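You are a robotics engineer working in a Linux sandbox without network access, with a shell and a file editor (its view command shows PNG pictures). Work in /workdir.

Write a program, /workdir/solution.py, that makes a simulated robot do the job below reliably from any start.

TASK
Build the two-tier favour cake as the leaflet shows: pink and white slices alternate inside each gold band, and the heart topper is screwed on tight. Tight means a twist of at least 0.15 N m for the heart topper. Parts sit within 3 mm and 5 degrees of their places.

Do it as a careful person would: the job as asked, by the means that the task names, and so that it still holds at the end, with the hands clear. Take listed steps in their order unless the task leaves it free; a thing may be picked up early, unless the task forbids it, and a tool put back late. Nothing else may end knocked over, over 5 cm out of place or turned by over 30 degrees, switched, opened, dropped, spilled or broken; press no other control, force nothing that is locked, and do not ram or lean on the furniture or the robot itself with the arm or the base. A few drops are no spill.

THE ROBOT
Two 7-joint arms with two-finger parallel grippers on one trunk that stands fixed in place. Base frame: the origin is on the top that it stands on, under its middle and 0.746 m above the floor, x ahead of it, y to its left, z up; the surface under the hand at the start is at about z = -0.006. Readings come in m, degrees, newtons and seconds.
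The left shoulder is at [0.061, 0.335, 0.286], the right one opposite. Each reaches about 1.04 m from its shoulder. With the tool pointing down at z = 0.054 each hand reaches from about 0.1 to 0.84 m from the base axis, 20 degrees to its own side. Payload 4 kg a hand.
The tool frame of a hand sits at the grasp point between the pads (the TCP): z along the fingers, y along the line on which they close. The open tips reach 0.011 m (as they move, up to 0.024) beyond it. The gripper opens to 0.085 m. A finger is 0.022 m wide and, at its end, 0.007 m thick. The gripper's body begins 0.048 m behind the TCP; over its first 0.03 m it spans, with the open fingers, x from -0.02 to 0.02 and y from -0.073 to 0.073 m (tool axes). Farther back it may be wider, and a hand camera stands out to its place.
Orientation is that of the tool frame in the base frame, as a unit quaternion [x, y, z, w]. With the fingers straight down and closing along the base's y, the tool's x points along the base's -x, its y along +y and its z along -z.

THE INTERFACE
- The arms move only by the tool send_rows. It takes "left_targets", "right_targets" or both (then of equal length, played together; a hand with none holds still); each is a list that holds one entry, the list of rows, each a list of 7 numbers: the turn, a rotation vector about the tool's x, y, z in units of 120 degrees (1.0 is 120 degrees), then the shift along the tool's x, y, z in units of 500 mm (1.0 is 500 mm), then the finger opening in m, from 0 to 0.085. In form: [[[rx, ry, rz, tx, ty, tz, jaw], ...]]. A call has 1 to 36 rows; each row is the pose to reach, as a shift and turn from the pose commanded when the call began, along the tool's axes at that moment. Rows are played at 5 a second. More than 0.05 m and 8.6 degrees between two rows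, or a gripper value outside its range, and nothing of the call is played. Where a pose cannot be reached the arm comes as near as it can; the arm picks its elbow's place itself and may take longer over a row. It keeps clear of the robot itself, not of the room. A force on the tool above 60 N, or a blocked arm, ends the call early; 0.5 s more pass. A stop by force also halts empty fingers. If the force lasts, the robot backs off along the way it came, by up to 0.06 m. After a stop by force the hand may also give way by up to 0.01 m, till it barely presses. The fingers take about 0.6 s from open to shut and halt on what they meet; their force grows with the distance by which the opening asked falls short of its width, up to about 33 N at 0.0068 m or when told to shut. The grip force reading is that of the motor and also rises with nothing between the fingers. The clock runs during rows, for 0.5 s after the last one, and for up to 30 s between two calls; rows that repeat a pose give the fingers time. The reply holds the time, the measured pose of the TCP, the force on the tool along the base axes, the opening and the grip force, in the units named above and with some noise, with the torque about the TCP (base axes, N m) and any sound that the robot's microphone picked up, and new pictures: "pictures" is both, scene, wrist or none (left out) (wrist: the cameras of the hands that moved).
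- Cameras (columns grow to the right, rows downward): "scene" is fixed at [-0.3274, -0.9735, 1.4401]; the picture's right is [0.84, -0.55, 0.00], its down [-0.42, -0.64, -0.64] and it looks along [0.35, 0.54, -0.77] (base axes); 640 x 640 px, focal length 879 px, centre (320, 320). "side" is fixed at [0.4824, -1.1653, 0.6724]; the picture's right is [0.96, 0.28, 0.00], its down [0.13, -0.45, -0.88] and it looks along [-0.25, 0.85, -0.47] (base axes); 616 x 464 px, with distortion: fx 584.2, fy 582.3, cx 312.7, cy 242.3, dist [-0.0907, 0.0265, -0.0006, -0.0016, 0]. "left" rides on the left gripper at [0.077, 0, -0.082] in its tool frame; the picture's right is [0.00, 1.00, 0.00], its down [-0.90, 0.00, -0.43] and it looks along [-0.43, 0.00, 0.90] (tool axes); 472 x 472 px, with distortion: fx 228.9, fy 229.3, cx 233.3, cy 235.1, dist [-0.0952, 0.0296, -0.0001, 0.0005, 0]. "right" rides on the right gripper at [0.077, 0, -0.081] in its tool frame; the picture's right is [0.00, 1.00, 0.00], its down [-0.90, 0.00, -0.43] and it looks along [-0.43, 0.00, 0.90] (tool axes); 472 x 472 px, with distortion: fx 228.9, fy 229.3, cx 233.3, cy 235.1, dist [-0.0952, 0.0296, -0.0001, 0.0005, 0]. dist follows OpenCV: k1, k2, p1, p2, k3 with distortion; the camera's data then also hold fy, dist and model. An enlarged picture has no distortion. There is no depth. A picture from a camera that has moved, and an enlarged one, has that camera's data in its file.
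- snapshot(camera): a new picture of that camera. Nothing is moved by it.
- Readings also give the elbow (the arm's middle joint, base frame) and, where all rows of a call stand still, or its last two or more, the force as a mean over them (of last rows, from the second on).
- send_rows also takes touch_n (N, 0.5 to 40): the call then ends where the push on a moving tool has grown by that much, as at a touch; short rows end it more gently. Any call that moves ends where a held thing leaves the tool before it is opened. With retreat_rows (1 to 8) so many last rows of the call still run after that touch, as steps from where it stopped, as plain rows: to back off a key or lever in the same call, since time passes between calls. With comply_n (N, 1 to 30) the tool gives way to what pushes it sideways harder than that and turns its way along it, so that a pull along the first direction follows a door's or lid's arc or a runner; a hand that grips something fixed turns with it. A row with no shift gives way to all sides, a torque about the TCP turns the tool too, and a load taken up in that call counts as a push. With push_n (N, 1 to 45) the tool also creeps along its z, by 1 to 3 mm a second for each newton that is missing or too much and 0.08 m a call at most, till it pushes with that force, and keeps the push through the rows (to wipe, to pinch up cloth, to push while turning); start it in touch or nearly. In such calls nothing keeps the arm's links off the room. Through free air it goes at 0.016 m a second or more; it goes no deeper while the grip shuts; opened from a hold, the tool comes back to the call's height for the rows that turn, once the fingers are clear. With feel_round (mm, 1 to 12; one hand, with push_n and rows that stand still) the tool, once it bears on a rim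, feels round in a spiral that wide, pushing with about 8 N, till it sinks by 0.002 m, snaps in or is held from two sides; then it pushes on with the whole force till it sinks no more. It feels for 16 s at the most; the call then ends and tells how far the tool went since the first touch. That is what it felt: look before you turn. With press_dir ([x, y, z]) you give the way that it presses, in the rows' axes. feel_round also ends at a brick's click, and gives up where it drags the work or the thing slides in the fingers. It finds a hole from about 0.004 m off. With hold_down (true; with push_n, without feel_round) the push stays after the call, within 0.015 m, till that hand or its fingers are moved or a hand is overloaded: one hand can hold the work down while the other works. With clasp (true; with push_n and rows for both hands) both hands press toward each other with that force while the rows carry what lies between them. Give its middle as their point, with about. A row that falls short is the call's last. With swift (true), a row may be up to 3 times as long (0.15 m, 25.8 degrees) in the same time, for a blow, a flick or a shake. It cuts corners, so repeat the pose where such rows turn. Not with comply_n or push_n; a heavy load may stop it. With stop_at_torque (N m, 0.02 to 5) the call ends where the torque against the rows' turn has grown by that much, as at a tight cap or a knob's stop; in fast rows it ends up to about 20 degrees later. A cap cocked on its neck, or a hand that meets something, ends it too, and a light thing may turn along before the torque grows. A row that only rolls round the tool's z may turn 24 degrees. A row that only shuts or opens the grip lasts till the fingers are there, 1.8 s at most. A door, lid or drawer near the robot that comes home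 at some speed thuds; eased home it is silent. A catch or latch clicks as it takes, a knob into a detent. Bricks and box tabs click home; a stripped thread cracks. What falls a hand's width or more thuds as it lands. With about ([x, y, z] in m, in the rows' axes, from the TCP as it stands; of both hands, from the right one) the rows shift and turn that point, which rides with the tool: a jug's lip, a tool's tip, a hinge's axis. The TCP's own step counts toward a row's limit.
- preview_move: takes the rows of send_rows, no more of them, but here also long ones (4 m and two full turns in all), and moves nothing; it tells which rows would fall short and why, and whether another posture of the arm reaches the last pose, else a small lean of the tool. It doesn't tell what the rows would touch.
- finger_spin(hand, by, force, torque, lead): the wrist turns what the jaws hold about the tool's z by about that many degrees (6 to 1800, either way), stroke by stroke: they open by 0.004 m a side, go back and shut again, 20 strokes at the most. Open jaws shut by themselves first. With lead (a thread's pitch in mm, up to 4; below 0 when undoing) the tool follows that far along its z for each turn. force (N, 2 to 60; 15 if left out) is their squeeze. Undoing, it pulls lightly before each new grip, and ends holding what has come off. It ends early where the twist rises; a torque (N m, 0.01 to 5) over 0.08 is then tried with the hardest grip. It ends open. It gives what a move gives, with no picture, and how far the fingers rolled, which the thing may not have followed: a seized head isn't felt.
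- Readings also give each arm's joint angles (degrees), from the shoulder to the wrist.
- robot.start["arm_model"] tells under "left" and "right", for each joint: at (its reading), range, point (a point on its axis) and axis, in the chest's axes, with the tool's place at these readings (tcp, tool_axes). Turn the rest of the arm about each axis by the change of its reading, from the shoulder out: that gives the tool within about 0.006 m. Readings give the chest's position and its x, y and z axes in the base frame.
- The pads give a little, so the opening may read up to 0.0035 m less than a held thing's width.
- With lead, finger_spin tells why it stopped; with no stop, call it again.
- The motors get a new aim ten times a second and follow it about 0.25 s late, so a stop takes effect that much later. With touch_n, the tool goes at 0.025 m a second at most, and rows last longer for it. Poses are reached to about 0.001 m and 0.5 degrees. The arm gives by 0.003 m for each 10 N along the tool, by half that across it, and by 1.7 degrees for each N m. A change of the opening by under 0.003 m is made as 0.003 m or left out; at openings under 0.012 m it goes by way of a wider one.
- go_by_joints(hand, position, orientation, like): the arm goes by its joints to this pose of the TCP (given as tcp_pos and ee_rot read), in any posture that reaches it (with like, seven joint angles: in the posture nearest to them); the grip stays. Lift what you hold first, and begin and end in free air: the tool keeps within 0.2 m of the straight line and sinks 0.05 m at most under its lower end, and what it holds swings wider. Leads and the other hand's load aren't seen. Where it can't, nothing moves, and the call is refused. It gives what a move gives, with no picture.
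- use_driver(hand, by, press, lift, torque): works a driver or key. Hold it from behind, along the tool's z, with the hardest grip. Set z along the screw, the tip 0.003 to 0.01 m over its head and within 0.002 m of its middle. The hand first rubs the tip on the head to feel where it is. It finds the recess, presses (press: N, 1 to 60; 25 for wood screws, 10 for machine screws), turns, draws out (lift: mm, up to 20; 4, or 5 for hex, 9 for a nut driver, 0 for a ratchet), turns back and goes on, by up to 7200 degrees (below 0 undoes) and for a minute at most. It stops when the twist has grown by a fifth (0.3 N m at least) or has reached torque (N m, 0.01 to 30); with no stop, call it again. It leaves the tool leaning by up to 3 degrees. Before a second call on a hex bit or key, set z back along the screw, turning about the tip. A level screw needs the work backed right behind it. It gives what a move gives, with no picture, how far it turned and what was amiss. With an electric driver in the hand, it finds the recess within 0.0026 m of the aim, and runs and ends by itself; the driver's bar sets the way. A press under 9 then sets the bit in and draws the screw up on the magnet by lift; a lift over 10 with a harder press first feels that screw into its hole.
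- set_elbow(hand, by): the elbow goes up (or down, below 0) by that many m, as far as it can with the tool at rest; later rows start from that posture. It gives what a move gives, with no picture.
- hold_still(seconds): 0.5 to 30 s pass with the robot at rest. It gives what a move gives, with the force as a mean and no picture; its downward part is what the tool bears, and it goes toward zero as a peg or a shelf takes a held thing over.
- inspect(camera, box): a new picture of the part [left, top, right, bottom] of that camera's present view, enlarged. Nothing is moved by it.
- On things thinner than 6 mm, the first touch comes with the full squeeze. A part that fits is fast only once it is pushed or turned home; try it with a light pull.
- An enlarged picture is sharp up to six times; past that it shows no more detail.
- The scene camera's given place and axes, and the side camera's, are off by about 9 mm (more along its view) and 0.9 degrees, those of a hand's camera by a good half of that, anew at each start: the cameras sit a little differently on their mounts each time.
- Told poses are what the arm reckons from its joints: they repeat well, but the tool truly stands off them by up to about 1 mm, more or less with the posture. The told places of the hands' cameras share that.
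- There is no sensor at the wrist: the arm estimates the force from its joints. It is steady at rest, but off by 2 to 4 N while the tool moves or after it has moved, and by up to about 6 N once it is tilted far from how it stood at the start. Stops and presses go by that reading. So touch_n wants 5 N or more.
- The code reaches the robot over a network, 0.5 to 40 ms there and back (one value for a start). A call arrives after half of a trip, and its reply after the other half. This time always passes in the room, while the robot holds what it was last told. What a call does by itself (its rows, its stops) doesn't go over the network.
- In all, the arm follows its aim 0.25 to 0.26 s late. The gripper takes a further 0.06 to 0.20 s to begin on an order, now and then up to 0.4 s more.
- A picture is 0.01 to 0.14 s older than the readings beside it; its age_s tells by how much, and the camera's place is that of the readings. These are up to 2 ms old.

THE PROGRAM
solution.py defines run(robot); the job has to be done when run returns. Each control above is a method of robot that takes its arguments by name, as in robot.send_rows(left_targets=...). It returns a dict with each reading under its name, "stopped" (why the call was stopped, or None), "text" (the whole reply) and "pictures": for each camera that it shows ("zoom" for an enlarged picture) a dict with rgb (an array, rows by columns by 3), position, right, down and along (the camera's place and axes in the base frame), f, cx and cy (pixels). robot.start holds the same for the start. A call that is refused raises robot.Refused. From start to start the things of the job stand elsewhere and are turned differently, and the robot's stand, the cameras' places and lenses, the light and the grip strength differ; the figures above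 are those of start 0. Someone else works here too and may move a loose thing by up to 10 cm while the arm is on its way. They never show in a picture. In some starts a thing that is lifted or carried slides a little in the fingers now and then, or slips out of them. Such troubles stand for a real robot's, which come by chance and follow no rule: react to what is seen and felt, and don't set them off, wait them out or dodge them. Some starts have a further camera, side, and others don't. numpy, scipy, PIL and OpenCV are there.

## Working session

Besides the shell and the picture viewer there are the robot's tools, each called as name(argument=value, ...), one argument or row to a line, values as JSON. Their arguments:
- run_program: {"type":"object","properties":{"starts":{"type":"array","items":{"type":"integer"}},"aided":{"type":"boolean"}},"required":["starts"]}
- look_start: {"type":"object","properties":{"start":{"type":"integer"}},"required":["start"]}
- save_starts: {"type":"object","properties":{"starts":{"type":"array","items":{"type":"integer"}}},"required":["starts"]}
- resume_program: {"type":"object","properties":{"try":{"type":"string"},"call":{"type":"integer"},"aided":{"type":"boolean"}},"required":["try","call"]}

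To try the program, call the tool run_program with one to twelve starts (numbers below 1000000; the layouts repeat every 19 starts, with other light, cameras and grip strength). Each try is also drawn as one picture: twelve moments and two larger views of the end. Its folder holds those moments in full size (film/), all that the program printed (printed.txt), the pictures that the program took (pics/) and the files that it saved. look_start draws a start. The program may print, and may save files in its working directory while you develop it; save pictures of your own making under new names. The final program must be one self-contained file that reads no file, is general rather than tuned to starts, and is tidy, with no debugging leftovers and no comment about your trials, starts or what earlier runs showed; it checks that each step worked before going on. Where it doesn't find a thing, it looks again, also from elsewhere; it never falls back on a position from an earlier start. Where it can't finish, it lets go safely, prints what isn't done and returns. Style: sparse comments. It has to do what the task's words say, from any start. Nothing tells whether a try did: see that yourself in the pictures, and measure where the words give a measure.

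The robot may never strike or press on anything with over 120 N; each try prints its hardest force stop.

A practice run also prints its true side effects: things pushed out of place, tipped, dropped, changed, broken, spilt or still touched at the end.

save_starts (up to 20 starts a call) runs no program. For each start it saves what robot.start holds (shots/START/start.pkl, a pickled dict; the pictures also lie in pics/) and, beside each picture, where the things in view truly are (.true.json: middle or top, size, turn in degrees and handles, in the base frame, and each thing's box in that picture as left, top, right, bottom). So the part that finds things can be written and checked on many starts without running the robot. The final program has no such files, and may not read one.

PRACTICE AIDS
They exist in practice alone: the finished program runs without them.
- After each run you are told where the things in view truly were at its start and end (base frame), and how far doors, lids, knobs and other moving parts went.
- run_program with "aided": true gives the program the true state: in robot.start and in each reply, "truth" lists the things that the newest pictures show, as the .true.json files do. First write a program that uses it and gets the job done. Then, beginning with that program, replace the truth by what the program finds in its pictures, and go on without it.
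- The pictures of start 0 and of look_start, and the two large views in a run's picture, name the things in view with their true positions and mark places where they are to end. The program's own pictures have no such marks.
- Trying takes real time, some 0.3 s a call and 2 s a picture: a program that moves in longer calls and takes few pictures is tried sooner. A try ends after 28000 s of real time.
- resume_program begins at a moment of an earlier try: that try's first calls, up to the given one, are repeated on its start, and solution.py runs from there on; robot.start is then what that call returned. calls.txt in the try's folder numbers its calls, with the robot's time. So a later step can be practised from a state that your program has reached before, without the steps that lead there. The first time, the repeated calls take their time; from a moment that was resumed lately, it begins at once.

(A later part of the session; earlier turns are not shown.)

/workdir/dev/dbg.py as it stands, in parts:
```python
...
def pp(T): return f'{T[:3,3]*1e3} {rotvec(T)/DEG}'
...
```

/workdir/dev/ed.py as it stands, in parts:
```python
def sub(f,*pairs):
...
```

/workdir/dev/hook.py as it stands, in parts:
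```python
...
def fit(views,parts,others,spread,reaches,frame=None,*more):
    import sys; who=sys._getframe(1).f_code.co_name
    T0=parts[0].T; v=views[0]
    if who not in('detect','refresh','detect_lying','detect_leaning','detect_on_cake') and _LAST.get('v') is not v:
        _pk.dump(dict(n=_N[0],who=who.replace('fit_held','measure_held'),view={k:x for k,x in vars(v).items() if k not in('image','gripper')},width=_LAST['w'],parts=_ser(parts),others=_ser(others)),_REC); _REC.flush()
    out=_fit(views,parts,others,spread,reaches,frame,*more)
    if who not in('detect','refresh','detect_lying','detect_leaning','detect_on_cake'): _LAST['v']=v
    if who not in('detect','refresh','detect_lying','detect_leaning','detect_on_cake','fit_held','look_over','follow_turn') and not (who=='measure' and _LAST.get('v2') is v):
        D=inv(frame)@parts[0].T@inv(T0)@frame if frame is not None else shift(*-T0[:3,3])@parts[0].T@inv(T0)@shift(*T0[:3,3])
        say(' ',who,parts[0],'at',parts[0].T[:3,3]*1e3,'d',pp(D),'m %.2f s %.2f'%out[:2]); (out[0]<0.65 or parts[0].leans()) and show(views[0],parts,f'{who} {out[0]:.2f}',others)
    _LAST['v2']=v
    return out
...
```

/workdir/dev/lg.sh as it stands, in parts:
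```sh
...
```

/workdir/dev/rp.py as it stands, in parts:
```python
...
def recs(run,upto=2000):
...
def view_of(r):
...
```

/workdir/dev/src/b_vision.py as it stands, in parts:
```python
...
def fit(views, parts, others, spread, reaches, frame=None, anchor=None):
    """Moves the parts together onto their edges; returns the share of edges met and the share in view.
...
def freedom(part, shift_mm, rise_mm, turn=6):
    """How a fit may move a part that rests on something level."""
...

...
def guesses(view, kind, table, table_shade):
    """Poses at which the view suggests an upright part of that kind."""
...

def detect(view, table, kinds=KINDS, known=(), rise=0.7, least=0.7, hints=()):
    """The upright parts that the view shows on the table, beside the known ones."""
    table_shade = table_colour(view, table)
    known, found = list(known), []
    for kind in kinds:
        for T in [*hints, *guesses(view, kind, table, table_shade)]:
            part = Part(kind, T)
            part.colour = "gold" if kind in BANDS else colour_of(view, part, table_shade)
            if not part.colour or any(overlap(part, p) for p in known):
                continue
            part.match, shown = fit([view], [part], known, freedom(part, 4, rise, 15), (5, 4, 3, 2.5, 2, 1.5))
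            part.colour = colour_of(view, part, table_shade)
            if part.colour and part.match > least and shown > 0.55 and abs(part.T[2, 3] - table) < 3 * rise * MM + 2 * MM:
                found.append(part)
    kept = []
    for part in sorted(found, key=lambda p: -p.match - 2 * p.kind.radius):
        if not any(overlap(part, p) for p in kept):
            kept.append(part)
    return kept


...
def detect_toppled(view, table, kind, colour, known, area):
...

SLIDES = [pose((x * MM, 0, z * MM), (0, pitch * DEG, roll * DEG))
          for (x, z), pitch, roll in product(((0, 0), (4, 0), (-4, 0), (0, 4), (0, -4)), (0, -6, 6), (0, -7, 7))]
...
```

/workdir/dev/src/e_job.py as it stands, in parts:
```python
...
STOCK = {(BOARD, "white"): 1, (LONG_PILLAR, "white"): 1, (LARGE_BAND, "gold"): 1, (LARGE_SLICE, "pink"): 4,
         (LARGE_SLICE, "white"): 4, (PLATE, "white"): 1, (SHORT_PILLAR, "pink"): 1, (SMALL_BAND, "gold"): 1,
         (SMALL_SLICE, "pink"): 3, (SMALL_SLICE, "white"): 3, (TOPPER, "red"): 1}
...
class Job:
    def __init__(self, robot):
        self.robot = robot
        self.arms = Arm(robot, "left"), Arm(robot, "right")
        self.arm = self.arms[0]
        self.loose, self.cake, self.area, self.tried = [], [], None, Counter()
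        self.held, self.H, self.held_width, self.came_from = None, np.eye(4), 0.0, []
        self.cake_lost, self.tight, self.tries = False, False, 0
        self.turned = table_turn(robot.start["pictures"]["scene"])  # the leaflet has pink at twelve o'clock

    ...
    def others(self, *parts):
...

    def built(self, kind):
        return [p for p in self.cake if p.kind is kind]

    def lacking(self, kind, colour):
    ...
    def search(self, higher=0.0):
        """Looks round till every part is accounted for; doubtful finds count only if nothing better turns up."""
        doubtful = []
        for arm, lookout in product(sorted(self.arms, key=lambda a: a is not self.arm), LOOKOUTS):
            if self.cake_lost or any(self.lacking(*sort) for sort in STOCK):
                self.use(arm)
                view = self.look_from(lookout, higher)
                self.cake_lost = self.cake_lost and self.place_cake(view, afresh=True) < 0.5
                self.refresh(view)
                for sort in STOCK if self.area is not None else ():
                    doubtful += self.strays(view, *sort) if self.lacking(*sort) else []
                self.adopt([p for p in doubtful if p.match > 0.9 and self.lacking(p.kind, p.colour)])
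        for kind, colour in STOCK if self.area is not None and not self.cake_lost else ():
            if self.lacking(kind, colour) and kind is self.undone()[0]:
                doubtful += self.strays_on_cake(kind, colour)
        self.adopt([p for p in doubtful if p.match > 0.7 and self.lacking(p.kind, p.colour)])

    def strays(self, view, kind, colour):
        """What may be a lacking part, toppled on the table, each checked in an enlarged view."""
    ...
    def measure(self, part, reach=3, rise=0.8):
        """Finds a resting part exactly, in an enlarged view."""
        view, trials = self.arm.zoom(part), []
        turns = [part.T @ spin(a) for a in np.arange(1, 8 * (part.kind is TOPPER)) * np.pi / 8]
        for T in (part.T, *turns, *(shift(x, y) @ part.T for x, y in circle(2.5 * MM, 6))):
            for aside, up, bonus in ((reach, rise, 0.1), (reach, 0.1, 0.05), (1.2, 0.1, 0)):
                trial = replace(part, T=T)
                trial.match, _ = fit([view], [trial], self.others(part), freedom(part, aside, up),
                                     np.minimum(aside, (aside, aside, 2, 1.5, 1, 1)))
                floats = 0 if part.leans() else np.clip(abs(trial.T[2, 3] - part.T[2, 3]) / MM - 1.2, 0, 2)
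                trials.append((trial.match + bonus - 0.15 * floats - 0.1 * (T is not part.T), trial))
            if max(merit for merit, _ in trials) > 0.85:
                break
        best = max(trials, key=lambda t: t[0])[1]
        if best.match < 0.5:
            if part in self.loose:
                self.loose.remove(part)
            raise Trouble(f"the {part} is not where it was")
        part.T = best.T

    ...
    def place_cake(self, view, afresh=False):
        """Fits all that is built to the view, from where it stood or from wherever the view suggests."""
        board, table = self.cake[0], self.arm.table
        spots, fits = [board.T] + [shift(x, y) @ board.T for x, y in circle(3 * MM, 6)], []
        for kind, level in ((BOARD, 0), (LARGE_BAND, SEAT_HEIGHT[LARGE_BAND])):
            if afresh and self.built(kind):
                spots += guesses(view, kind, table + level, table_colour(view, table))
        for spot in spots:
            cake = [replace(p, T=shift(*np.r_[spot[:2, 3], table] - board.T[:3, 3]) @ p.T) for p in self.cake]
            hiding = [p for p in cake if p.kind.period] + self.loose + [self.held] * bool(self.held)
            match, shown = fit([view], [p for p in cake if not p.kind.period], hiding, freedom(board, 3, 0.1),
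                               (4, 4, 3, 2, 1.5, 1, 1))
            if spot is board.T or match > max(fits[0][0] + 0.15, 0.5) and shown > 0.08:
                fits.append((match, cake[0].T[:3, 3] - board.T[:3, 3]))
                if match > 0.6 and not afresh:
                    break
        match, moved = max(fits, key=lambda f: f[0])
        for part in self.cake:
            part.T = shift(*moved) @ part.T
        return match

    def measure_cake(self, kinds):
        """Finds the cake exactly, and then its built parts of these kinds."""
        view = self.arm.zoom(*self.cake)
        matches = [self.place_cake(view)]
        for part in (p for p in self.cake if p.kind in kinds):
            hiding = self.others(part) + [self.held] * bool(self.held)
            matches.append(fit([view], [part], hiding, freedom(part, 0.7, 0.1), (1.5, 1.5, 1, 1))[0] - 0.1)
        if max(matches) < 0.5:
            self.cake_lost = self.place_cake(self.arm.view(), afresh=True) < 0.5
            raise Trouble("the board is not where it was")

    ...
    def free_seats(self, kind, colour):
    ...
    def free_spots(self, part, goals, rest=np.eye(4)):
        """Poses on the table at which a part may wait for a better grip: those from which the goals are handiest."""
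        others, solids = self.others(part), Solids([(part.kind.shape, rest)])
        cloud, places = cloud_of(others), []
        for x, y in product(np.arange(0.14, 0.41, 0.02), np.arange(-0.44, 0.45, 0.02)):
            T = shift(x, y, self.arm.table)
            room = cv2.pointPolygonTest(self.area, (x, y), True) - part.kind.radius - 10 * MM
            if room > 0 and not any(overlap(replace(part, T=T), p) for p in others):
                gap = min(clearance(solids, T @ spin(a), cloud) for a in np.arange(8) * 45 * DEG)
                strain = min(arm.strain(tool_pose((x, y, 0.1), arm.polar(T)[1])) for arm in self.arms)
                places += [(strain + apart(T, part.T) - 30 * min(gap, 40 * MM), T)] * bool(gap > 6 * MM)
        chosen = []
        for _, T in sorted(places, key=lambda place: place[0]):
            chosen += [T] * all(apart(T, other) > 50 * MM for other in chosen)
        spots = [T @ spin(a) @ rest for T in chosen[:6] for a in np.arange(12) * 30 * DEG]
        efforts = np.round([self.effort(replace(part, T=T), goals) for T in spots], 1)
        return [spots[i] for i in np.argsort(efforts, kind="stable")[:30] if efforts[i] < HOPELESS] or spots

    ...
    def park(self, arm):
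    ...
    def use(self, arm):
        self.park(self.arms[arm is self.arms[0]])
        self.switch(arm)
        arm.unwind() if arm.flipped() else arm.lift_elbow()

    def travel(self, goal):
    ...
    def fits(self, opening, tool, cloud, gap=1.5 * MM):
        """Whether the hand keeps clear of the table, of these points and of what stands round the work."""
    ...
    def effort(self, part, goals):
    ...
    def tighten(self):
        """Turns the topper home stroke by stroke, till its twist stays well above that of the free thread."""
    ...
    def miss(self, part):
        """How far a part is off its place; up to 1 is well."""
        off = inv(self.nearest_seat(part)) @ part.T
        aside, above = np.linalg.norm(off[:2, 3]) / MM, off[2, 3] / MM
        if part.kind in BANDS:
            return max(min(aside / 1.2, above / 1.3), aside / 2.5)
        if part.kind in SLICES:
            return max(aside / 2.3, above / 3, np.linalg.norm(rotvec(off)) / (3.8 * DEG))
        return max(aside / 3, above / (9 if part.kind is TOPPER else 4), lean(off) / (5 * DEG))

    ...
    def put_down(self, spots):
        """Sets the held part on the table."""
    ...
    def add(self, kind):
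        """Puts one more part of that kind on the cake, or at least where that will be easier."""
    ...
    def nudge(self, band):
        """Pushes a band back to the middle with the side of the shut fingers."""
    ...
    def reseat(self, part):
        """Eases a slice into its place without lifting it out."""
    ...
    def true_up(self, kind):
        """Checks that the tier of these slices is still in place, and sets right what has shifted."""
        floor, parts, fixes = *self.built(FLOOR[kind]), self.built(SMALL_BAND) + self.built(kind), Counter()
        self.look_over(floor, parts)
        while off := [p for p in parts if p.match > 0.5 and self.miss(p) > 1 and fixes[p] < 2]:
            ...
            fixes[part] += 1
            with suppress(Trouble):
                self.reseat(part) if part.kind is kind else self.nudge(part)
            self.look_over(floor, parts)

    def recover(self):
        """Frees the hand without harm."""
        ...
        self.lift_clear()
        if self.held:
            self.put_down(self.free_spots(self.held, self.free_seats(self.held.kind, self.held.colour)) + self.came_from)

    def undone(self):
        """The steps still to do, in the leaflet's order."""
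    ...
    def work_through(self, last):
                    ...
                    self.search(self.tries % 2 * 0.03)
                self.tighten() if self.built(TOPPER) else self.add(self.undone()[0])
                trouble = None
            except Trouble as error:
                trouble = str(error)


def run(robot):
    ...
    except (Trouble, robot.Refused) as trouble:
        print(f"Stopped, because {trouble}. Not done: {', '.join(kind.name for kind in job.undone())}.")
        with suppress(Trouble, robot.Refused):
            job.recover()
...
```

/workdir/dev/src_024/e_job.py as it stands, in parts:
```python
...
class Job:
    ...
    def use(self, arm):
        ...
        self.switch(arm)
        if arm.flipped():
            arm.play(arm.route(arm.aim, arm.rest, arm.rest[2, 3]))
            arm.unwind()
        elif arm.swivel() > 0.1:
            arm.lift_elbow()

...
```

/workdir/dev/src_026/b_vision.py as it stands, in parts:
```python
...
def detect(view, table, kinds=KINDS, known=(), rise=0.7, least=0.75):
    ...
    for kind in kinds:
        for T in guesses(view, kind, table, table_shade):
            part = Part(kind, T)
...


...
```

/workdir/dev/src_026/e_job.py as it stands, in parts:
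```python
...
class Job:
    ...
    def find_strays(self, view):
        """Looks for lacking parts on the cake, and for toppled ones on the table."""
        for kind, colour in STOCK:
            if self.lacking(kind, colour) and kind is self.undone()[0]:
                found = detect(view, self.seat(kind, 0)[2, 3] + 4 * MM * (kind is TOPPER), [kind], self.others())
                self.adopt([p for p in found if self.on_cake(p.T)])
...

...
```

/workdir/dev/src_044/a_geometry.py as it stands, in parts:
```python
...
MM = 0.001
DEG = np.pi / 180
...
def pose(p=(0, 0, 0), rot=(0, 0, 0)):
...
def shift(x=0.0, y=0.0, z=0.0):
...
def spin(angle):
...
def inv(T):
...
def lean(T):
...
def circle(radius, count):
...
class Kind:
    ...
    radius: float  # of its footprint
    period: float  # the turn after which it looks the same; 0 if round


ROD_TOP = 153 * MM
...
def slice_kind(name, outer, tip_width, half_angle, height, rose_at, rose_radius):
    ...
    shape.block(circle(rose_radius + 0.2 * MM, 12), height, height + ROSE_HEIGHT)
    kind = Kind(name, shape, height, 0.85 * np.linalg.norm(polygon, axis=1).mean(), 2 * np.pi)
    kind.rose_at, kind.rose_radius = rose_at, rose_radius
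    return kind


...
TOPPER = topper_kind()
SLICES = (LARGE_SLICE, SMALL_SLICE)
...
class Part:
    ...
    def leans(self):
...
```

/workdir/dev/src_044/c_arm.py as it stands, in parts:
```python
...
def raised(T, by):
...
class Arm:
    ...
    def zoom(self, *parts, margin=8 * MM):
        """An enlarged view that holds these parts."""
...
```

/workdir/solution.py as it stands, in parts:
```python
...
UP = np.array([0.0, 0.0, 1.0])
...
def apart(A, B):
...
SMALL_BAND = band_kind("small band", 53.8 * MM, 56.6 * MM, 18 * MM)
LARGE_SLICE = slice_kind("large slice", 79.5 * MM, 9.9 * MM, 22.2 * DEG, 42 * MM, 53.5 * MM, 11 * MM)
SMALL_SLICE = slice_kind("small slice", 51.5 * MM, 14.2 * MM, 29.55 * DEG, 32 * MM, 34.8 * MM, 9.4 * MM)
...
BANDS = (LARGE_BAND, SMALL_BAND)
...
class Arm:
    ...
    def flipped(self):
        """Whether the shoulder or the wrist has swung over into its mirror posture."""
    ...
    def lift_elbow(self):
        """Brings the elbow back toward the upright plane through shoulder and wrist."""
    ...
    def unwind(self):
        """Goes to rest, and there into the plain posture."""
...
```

View /tmp/m.png

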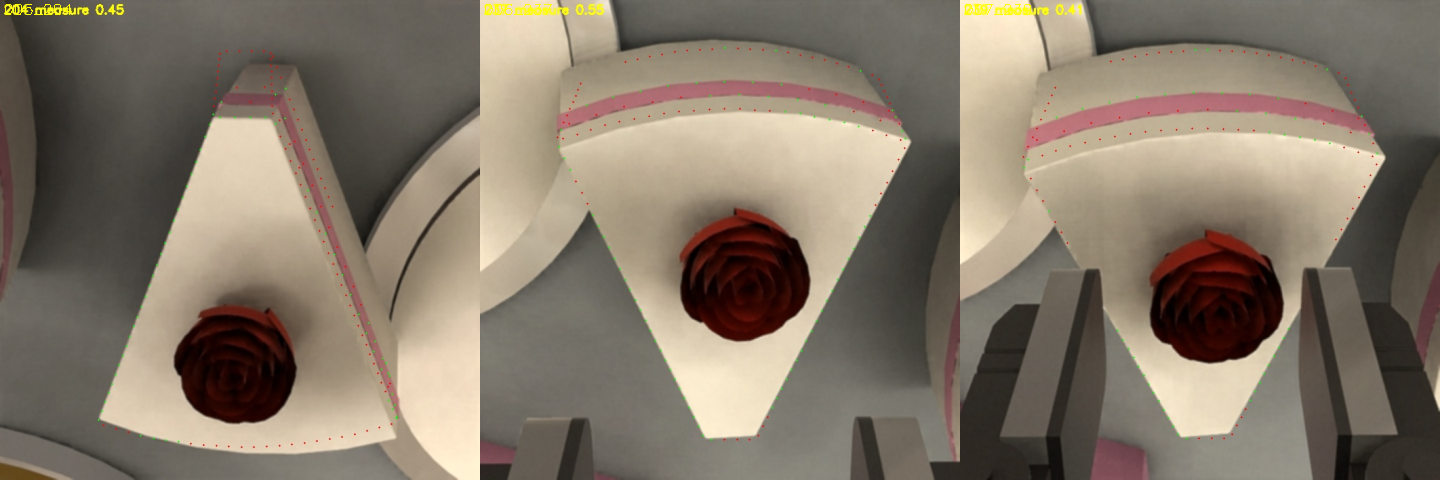

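```bash
cd /workdir/dev && cat > e1.py <<'E'
exec(open('ed.py').read())
sub('e_job.py',(('''        view, trials = self.arm.zoom(part), []
''','''        if best.match < 0.5:
            if part in'''),'''        best = fit_resting(self.arm.zoom(part), part, self.others(part), reach, rise)
'''))
sub('b_vision.py',('''SLIDES = [pose''','''def fit_resting(view, part, others, reach, rise):
    """The part as it rests; it counts as turned, shifted or tipped only if that explains the view clearly better."""
    turned = [(part.T @ spin(a), 0.1) for a in np.arange(1, 8) * np.pi / 8 if part.kind is TOPPER]
    shifted = [(shift(x, y) @ part.T, 0.1) for x, y in circle(2.5 * MM, 6)]
    tipped = [(raised(part.T, 2 * MM) @ pose(rot=(x, y, 0)), 0.25) for x, y in circle(5 * DEG, 6) if part.kind in SLICES]
    trials = []
    for T, doubt in ((part.T, 0), *turned, *shifted, *tipped):
        for aside, up, bonus in ((reach, rise, 0.1), (reach, 0.1, 0.05), (1.2, 0.1, 0)):
            trial = replace(part, T=T)
            trial.match, _ = fit([view], [trial], others, freedom(trial, aside, up),
                                 np.minimum(aside, (aside, aside, 2, 1.5, 1, 1)))
            floats = 0 if trial.leans() else np.clip(abs(trial.T[2, 3] - part.T[2, 3]) / MM - 1.2, 0, 2)
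            trials.append((trial.match + bonus - 0.15 * floats - doubt, trial))
        if max(merit for merit, _ in trials) > 0.85:
            break
    return max(trials, key=lambda t: t[0])[1]


SLIDES = [pose'''))
E
python e1.py; cat > t6.py <<'E'
exec(open('rp.py').read())
for run in sys.argv[1:]:
    n=0
    for r in recs(run):
        if r['who']=='measure' and r['part'].kind in SLICES and not r['part'].leans():
            b=fit_resting(view_of(r),r['part'],r['others'],3,0.8); n+=1
            if b.match<0.7 or lean(b.T)>0.5*DEG: print(run,r['n'],b,pp(inv(r['part'].T)@b.T),'%.2f'%b.match,flush=True)
    print(run,n,flush=True)
E
export OMP_NUM_THREADS=1; timeout 560 python t6.py 045_start81 $(cd ../runs; ls -d 044*) > /tmp/a.txt & timeout 560 python t6.py $(cd ../runs; ls -d 043*) > /tmp/b.txt; wait; cat /tmp/a.txt /tmp/b.txt
```

```text
045_start81 204 white large slice [2.6 4.  5.2] [ 3.  -8.4 -0.3] 0.72
045_start81 237 white large slice [3.3 3.1 2.5] [ 6.9 -2.8 -1.4] 0.95
045_start81 239 white large slice [2.3 4.3 1.9] [ 6.9 -2.7 -0.9] 0.96
045_start81 254 white large slice [2.2 5.4 2.3] [ 6.7 -2.2 -0.1] 0.85
045_start81 291 white large slice [1.6 3.  2. ] [ 6.9 -2.8 -1. ] 0.95
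045_start81 293 white large slice [2.2 4.3 1.8] [ 6.9 -2.8 -1. ] 0.96
045_start81 309 white large slice [0.2 0.4 0.4] [-0.  -0.   0.1] 0.43
045_start81 323 white large slice [-0.2 -0.5  0. ] [ 0.  -0.  -1.5] 0.60
045_start81 325 white large slice [-0.4 -0.1 -0. ] [ 0.  -0.  -0.2] 0.60
045_start81 32
044_start61 155 pink large slice [0.3 0.1 0.3] [0.  0.  0.5] 0.18
044_start61 43
044_start62 42
044_start63 42
044_start64 42
044_start65 47
044_start66 42
044_start67 42
044_start68 42
044_start69 42
044_start70 214 white large slice [-0.5  0.   0.2] [0.  0.  1.3] 0.04
044_start70 44
044_start71 44
044_start73 42
043_start49 42
043_start50 42
043_start51 44
043_start52 108 pink large slice [ 0.  -0.2  0.1] [-0.  -0.   0.7] 0.00
043_start52 44
043_start53 44
043_start54 42
043_start55 45
043_start56 116 pink large slice [0.  0.7 0.2] [ 0.   0.  -0.7] 0.02
043_start56 44
043_start57 42
043_start58 88 white large slice [-0.3  0.3 -0.5] [-0.  -0.   0.5] 0.02
043_start58 44
043_start59 42
043_start60 90 white large slice [ 0.2 -0.   0. ] [0. 0. 0.] 0.01
043_start60 44
```

```bash
cd /workdir/dev && W=150 ./lg.sh 049_start76 630 702 | tail -62; cat ../runs/049_start76/printed.txt | head -5; ls ../runs/049_start76
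```

```text
[631] measure red heart topper at [ 381.2 -140.1 -5.8] d [0 0.1 0.1] [0 0 0.] m 0.98 s 0.94
[632] guarded False err [-0.5 -0.1 -0.7] [0.2 0.5 2.7]
[633] jaws 0.0 6.1 42.4 [0.1 0.5 2.7]
[635] held red heart topper d [-0.2 0.1 -0.1] [0 -0.1 -0.2] m 0.94 s 0.49 
[637] held red heart topper d [ 0.1 0 -0.1] [0 0 -0.1] m 1.00 s 0.49 
[638] place_cake white cake board at [271 -12 -6.6] d [-0.1 0.4 -0.1] [0 0 0.] m 0.71 s 0.27
[638] measure_cake white cake board at [271.1 -12 -6.6] d [ 0.1 0 0 ] [0 0 -0.] m 0.86 s 0.19
[640] held red heart topper d [ 0.1 0 -0.2] [0 0 -0.] m 0.97 s 0.51 
[643] guarded True err [-0.2 1 2.1] [-1.4 1.9 2.6]
[644] twist 100 False tw -60.1 M -0.05 F [-0.4 -2.9 11.3] w 6.1
[645] jaws 48.0 48.3 0.1 [-0.8 0.4 2.4]
[648] measure red heart topper at [271.3 -11.5 139.7] d [ 0.1 0.2 -0.4] [0 0 0.] m 0.97 s 0.97
[648] seated red heart topper [0.2 0.6 4.3] [-0.1 0.2 0.1]
[648] STATE 648 0 21
[651] measure red heart topper at [270 -11.5 139.7] d [-1.3 -0.1 0 ] [0 0 0.] m 0.97 s 0.96
[653] jaws 0.0 6.1 42.6 [-0.3 -0.2 1.2]
[654] twist 180 False tw -59.6 M -0.17 F [ 0.5 -0.2 12.5] w 6.1
[655] jaws 48.0 48.3 0.0 [0.2 0.7 2 ]
[658] measure red heart topper at [270 -11.3 138.8] d [-1.4 0 -0.4] [0 0 0.1] m 0.95 s 0.96
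[660] jaws 0.0 6.1 42.0 [1.5 0.2 1.8]
[661] twist 180 False tw -59.6 M -0.19 F [ 1.7 -2.4 13.6] w 6.1
[662] jaws 48.0 48.7 0.0 [-0.4 0.7 2.7]
[665] measure red heart topper at [270.2 -11.4 138.3] d [-1.4 0 0.4] [0 0 0.2] m 0.98 s 0.96
[667] jaws 0.0 6.1 41.9 [ 0.9 1.7 -0.3]
[668] twist 180 False tw -60.0 M -0.17 F [-1.7 -0.4 11.6] w 6.1
[669] jaws 48.0 48.1 0.0 [-0.4 0.7 1.6]
[672] measure red heart topper at [269.9 -11.3 137.6] d [-0.8 0.1 -0.3] [0 0 0.3] m 0.98 s 0.96
[674] jaws 0.0 6.1 42.4 [0.3 0.3 1.7]
[675] twist 180 False tw -59.7 M -0.13 F [ 2 -1.3 12.8] w 6.1
[676] jaws 48.0 48.1 0.0 [-0.4 0.5 2.3]
[679] measure red heart topper at [270 -11.1 137 ] d [-1.2 -0.2 -0.2] [0 0 -0.] m 0.97 s 0.96
[681] jaws 0.0 6.1 42.6 [-0.2 0 1.4]
[682] twist 180 False tw -59.8 M -0.20 F [-0.2 -2.5 12.6] w 6.1
[683] jaws 48.0 48.1 0.1 [-1.4 1.2 1.5]
[686] measure red heart topper at [270.1 -11.3 136.5] d [-1.6 -0.3 0.5] [0 0 0.1] m 0.98 s 0.96
[688] jaws 0.0 6.1 42.3 [0.1 1.8 1.6]
[689] guarded True err [ 1.4 -0.5 -0.5] [-0.7 0.4 3.8]
[689] twist 240 True tw -84.2 M -0.38 F [-0.7 0.4 3.8] w 6.1
[690] twist 2 False tw -84.9 M 0.27 F [-2 -2.3 13.7] w 6.1
[691] twist 2 False tw -86.0 M 0.38 F [-1.6 -2.9 14.5] w 6.1
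[692] twist 2 False tw -87.5 M 0.20 F [-0.2 -2.8 11.7] w 6.3
[693] twist 2 False tw -88.8 M 0.36 F [-0.2 -2.8 13.6] w 6.3
[694] jaws 11.3 10.7 0.1 [0.1 0.8 1.9]
[696] CHECK tight
[701] place_cake white cake board at [270.4 -12 -6.6] d [-0.7 0 -0.1] [0 0 0.] m 0.59 s 0.25
[701] place_cake white cake board at [273.5 -12.3 -6.5] d [-0.6 -0.2 0 ] [0 0 -0.] m 0.23 s 0.25
[701] place_cake white cake board at [271.4 -10.6 -6.5] d [-1.2 -1.2 0 ] [0 0 0.] m 0.38 s 0.24
[701] place_cake white cake board at [269.4 -10.4 -6.6] d [-0.1 -0.9 0 ] [0 0 0.] m 0.44 s 0.22
[701] place_cake white cake board at [269.3 -11.1 -6.6] d [ 1.3 0.9 -0.1] [0 0 -0.] m 0.41 s 0.24
[701] place_cake white cake board at [269.9 -13.6 -6.6] d [ 0.4 1 0 ] [ 0 0 0.] m 0.27 s 0.26
[701] place_cake white cake board at [272.9 -14.2 -6.6] d [ 0.3 0.5 0 ] [ 0 0 -0.] m 0.27 s 0.25
[701] measure_cake white cake board at [270.7 -12 -6.6] d [ 0.3 0 0 ] [0 0 -0.] m 0.96 s 0.18
[701] OVER turned 0.9
[701] OVER 0.8/0.0/0.0 m0.66 | 0.9/0.8/1.7 m0.63 | 2.0/-0.1/-0.5 m0.80 | 0.7/-0.3/-0.2 m0.94 | 0.3/-0.3/0.3 m0.88 | 0.6/-0.4/-0.4 m0.88 | 1.1/-0.3/0.1
[702] END
[702] real 416 cpu 18
calls.txt
dbg
film
film.png
fits.pkl
joints.txt
log.txt
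pics
printed.txt
solution.py
state601.pkl
state621.pkl
state648.pkl
```

```bash
cd /workdir/dev && cat > e1.py <<'E'
exec(open('ed.py').read())
sub('a_geometry.py',('''    period: float  # the turn after which it looks the same; 0 if round
''','''    period: float  # the turn after which it looks the same; 0 if round
    rose_at: float = 0.0  # from the rod to a slice's rose, which is its origin
'''),('''    kind = Kind(name, shape, height, 0.85 * np.linalg.norm(polygon, axis=1).mean(), 2 * np.pi)
    kind.rose_at, kind.rose_radius = rose_at, rose_radius
    return kind
''','''    return Kind(name, shape, height, 0.85 * np.linalg.norm(polygon, axis=1).mean(), 2 * np.pi, rose_at)
'''))
sub('b_vision.py',("rise=0.7, least=0.7, hints=()):","rise=0.7, least=0.7):"),("for T in [*hints, *guesses(view, kind, table, table_shade)]:","for T in guesses(view, kind, table, table_shade):"))
sub('e_job.py',("            except Trouble as error:","            except (Trouble, self.robot.Refused) as error:"),
('''        print(f"Stopped, because {trouble}. Not done: {', '.join(kind.name for kind in job.undone())}.")
''','''        undone = ", ".join(kind.name for kind in job.undone()) or "the last check"
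        print(f"Stopped, because {trouble}. Not done: {undone}.")
'''))
E
python e1.py; python build.py; cat > lint.py <<'E'
import ast,re,collections
s=open('/workdir/solution.py').read(); t=ast.parse(s)
words=collections.Counter(re.findall(r'\w+',s))
for n in ast.walk(t):
    if isinstance(n,(ast.FunctionDef,ast.ClassDef)) and words[n.name]<2: print('unused def',n.name)
    if isinstance(n,ast.Name) and isinstance(n.ctx,ast.Store) and words[n.id]<2: print('unused name',n.id)
    if isinstance(n,ast.alias) and words[n.asname or n.name]<2: print('unused import',n.name)
    if isinstance(n,ast.FunctionDef):
        loads={m.id for m in ast.walk(n) if isinstance(m,ast.Name) and isinstance(m.ctx,ast.Load)}
        for a in [a.arg for a in n.args.args]+[m.id for m in ast.walk(n) if isinstance(m,ast.Name) and isinstance(m.ctx,ast.Store)]:
            if a not in loads and a not in('_','self'): print('unused local',n.name,a)
ld={n.attr for n in ast.walk(t) if isinstance(n,ast.Attribute) and isinstance(n.ctx,ast.Load)}
print('attrs',{n.attr for n in ast.walk(t) if isinstance(n,ast.Attribute) and isinstance(n.ctx,ast.Store)}-ld)
for i,l in enumerate(s.split('\n'),1):
    if len(l)>120: print(i,len(l),l)
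E
python lint.py
```

```text
1846 lines
unused def __str__
attrs set()
377 122         merit = (np.minimum(strength, 0.12) * np.where(wrong_way, 0.3, 1) * np.exp(-(steps / reach) ** 2))[:, 1:-1] * peak
604 122             if part.colour and part.match > least and shown > 0.55 and abs(part.T[2, 3] - table) < 3 * rise * MM + 2 * MM:
686 123         seen = detect(view, deck, [kind], cake, rise=3, least=0.6) + detect_toppled(view, deck, kind, colour, cake, middle)
770 121     tipped = [(raised(part.T, 2 * MM) @ pose(rot=(x, y, 0)), 0.25) for x, y in circle(5 * DEG, 6) if part.kind in SLICES]
1085 122 PERCH = {LARGE_SLICE: (8, 11, -17), SMALL_SLICE: (8, 11, -25), SMALL_BAND: (30, 5, 22), TOPPER: (0, 4, 0)}  # out, up, dip
1123 124                     group.remove(min((p for p in group if str(p) == str(part)), key=lambda p: p.match - 0.05 * (p is part)))
1132 126         kinds = {kind for kind, colour in STOCK if self.lacking(kind, colour)} | {p.kind for p in self.loose if p.match < 0.8}
1682 124             cost = self.effort(replace(part, T=moves[-1] @ part.T), goals) - 60 * min(gaps[-1], 0.06) + 60 * max(outside, 0)
1686 121                 if strain < 5 and self.fits(0, start, body) and all(self.fits(0, move @ start, cloud) for move in moves):
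1799 121             self.put_down(self.free_spots(self.held, self.free_seats(self.held.kind, self.held.colour)) + self.came_from)
```

```bash
cd /workdir/dev && cp -r src src_049 && cat > e1.py <<'E'
exec(open('ed.py').read())
sub('b_vision.py',
('''        merit = (np.minimum(strength, 0.12) * np.where(wrong_way, 0.3, 1) * np.exp(-(steps / reach) ** 2))[:, 1:-1] * peak
''','''        merit = np.minimum(strength, 0.12) * np.where(wrong_way, 0.3, 1) * np.exp(-(steps / reach) ** 2)
        merit = merit[:, 1:-1] * peak
'''),
('''            if part.colour and part.match > least and shown > 0.55 and abs(part.T[2, 3] - table) < 3 * rise * MM + 2 * MM:
''','''            stands = abs(part.T[2, 3] - table) < (3 * rise + 2) * MM
            if part.colour and part.match > least and shown > 0.55 and stands:
'''),
('''        seen = detect(view, deck, [kind], cake, rise=3, least=0.6) + detect_toppled(view, deck, kind, colour, cake, middle)
''','''        seen = detect(view, deck, [kind], cake, rise=3, least=0.6)
        seen += detect_toppled(view, deck, kind, colour, cake, middle)
'''),
('''    tipped = [(raised(part.T, 2 * MM) @ pose(rot=(x, y, 0)), 0.25) for x, y in circle(5 * DEG, 6) if part.kind in SLICES]
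''','''    tipped = [(part.T @ pose(2 * MM * UP, (x, y, 0)), 0.25) for x, y in circle(5 * DEG, 6) if part.kind in SLICES]
'''))
sub('e_job.py',
('''PERCH = {LARGE_SLICE: (8, 11, -17), SMALL_SLICE: (8, 11, -25), SMALL_BAND: (30, 5, 22), TOPPER: (0, 4, 0)}  # out, up, dip
''','''# How a part rests that has just missed its seat: mm outward, mm upward, degrees of outward dip.
PERCH = {LARGE_SLICE: (8, 11, -17), SMALL_SLICE: (8, 11, -25), SMALL_BAND: (30, 5, 22), TOPPER: (0, 4, 0)}
'''),
('''                    group.remove(min((p for p in group if str(p) == str(part)), key=lambda p: p.match - 0.05 * (p is part)))
''','''                    alike = [p for p in group if str(p) == str(part)]
                    group.remove(min(alike, key=lambda p: p.match - 0.05 * (p is part)))
'''),
('''        kinds = {kind for kind, colour in STOCK if self.lacking(kind, colour)} | {p.kind for p in self.loose if p.match < 0.8}
''','''        kinds = {kind for kind, colour in STOCK if self.lacking(kind, colour)}
        kinds |= {p.kind for p in self.loose if p.match < 0.8}
'''),
('''            cost = self.effort(replace(part, T=moves[-1] @ part.T), goals) - 60 * min(gaps[-1], 0.06) + 60 * max(outside, 0)
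''','''            room = min(gaps[-1], 60 * MM) - max(outside, 0)
            cost = self.effort(replace(part, T=moves[-1] @ part.T), goals) - 60 * room
'''),
('''all(self.fits(0, move @ start, cloud) for move in moves):''','''all(self.fits(0, m @ start, cloud) for m in moves):'''),
('''        if self.held:
            self.put_down(self.free_spots(self.held, self.free_seats(self.held.kind, self.held.colour)) + self.came_from)
''','''        if part := self.held:
            self.put_down(self.free_spots(part, self.free_seats(part.kind, part.colour)) + self.came_from)
'''),
('''                for sort in STOCK if self.area is not None else ():
                    doubtful += self.strays(view, *sort) if self.lacking(*sort) else []
''','''                for sort in STOCK:
                    if surveyed and self.lacking(*sort):
                        doubtful += self.strays(view, *sort)
'''),
('''        for kind, colour in STOCK if self.area is not None and not self.cake_lost else ():
            if self.lacking(kind, colour) and kind is self.undone()[0]:
''','''        for kind, colour in STOCK:
            if surveyed and not self.cake_lost and self.lacking(kind, colour) and kind is self.undone()[0]:
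'''),
('''        doubtful = []
''','''        doubtful, surveyed = [], self.area is not None
'''),
('''                places += [(strain + apart(T, part.T) - 30 * min(gap, 40 * MM), T)] * bool(gap > 6 * MM)
''','''                if gap > 6 * MM:
                    places.append((strain + apart(T, part.T) - 30 * min(gap, 40 * MM), T))
'''),
('''            chosen += [T] * all(apart(T, other) > 50 * MM for other in chosen)
''','''            if all(apart(T, other) > 50 * MM for other in chosen):
                chosen.append(T)
'''),
('''        arm.unwind() if arm.flipped() else arm.lift_elbow()
''','''        if arm.flipped():
            arm.unwind()
        else:
            arm.lift_elbow()
'''),
('''        self.park(self.arms[arm is self.arms[0]])
''','''        self.park(next(other for other in self.arms if other is not arm))
'''),
('''                self.reseat(part) if part.kind is kind else self.nudge(part)
''','''                if part.kind in BANDS:
                    self.nudge(part)
                else:
                    self.reseat(part)
'''),
('''                self.tighten() if self.built(TOPPER) else self.add(self.undone()[0])
''','''                if self.built(TOPPER):
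                    self.tighten()
                else:
                    self.add(self.undone()[0])
'''),
('''self.loose + [self.held] * bool(self.held)''','''self.loose + self.in_hand()'''),
('''self.others(part) + [self.held] * bool(self.held)''','''self.others(part) + self.in_hand()'''),
('''    def built(self, kind):''','''    def in_hand(self):
        return [self.held] if self.held else []

    def built(self, kind):'''),
('''        self.held, self.H, self.held_width, self.came_from = None, np.eye(4), 0.0, []
''','''        self.held, self.held_width, self.came_from = None, 0.0, []
        self.H = np.eye(4)  # the held part in the tool frame
'''))
E
python e1.py; python build.py; python lint.py; grep -n "#" ../solution.py | grep -v -- "# ---" | cut -c1-170; cat build.py; sed -n 1,45p dbg.py
```

```text
1869 lines
unused def __str__
attrs set()
92:        self.edges = np.zeros((0, 13))  # point, tangent, the two faces' normals, sort
203:    height: float  # of the face that it is known by
204:    radius: float  # of its footprint
205:    period: float  # the turn after which it looks the same; 0 if round
206:    rose_at: float = 0.0  # from the rod to a slice's rose, which is its origin
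813:TIGHTEST_FOLD = 0.26  # from the wrist to the shoulder
814:NO_FLIP = 0.35  # from the wrist to an elbow straight over the shoulder, where the arm may flip round
907:                  ((x - 0.35 * z - np.maximum(abs(y) - 0.3, 0)).max() - 0.46) / 0.035,  # the leaflet stands ahead
944:        # The joints stick a little, so one reading is only partly trusted to show a lasting offset.
1020:    G: np.ndarray  # the tool in the part's frame
1033:            if kind not in SLICES and 40 * DEG < abs(tilt):  # so that the tips clear the table when the part lies
1088:# How a part rests that has just missed its seat: mm outward, mm upward, degrees of outward dip.
1092:SNUG = 0.3  # N m; well over what is asked, as the reading wanders
1093:FREE_STROKES = 5  # then a longer one seats the topper without a pause
1094:GIVES_WAY = 0.5 * MM  # after a touch
1106:        self.H = np.eye(4)  # the held part in the tool frame
1108:        self.turned = table_turn(robot.start["pictures"]["scene"])  # the leaflet has pink at twelve o'clock
1406:        # Grips are looked at from the cheapest on, and only as far as plans are asked for.
1595:        down = self.arm.aim  # a band that has caught on the disc drops over it when it is moved about
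import glob,sys
s=''.join(open(f).read() for f in sorted(glob.glob('/workdir/dev/src/*.py')))
for t in sys.argv[1:]: s+='\n\n'+open('/workdir/dev/'+t).read()
compile(s,'solution.py','exec'); open('/workdir/solution.py','w').write(s); print(len(s.split('\n')),'lines')
import pickle as _pk, os as _os, time as _tm
_T0=_tm.time(); _MAX=[1100,5400]
class _Limit(BaseException): pass
np.set_printoptions(precision=1,suppress=True,linewidth=200)
_LOG=open('log.txt','w'); _N=[0,0]; _JL=open('joints.txt','w')
_T0=_os.stat('log.txt').st_mtime
def say(*a): print(f'[{_N[0]}]',*a,file=_LOG,flush=True)
def pp(T): return f'{T[:3,3]*1e3} {rotvec(T)/DEG}'
def draw(view,parts,others=(),scale=1.5):
    im=view.image-12; im=np.clip(im[...,::-1]*min(1.6,240/np.percentile(im,99)),0,255).astype(np.uint8); im=cv2.resize(im,None,fx=scale,fy=scale,interpolation=cv2.INTER_CUBIC)
    so=view.solids(list(parts)+list(others))
    for p in parts:
        e=Edges(view,p,so,0.001)
        if not len(e.local): continue
        for q,h in zip((view.project(apply(p.T,e.local))+0.5)*scale-0.5,e.hit): cv2.circle(im,tuple(np.round(q).astype(int)),1,(0,255,0) if h else (0,0,255),-1)
    return im
def show(view,parts,tag,others=()):
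    _os.makedirs('dbg',exist_ok=True); im=draw(view,parts,others); cv2.putText(im,f'{_N[0]} {tag}',(5,20),0,.6,(0,255,255),2); _N[1]+=1
    cv2.imwrite(f'dbg/{_N[1]:03d}_{_N[0]:03d}.jpg',im)
class Spy:
    def __init__(s,r): s.r=r; s.start=r.start; s.Refused=r.Refused
    def __getattr__(s,k):
        def call(**kw):
            if _N[0]>_MAX[0] or _os.stat('log.txt').st_mtime-_T0>_MAX[1]: raise _Limit()
            _N[0]+=1
            try: rep=getattr(s.r,k)(**kw)
            except s.Refused as e: say('TEXT refused',k,e); raise
            if k=='preview_move' and 'short' in rep['text']: say('preview',rep['text'][:300].replace('\n',' '))
            if k=='send_rows': h='left' if 'left_targets' in kw else 'right'; print(_N[0],h,rep[h+'_tcp_pos'],rep[h+'_joint angles'],file=_JL,flush=True)
            if rep.get('stopped'): say('STOP',rep['stopped'][:150])
            for l in rep['text'].split('\n'):
                if any(w in l for w in('sound','heard','out of reach','microphone')) and k!='preview_move': say('TEXT',l[:200])
            return rep
        return call
```

```bash
cd /workdir/dev && sed -i "s/who=sys._getframe(1).f_code.co_name/who=sys._getframe(1).f_code.co_name.replace('fit_resting','measure')/" hook.py && python build.py dbg.py hook.py && rm -rf src_050 && cp -r src src_050; df -h /workdir | tail -1
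```

```text
2004 lines
/dev/vda        252G  9.8G   72G  12% /
```

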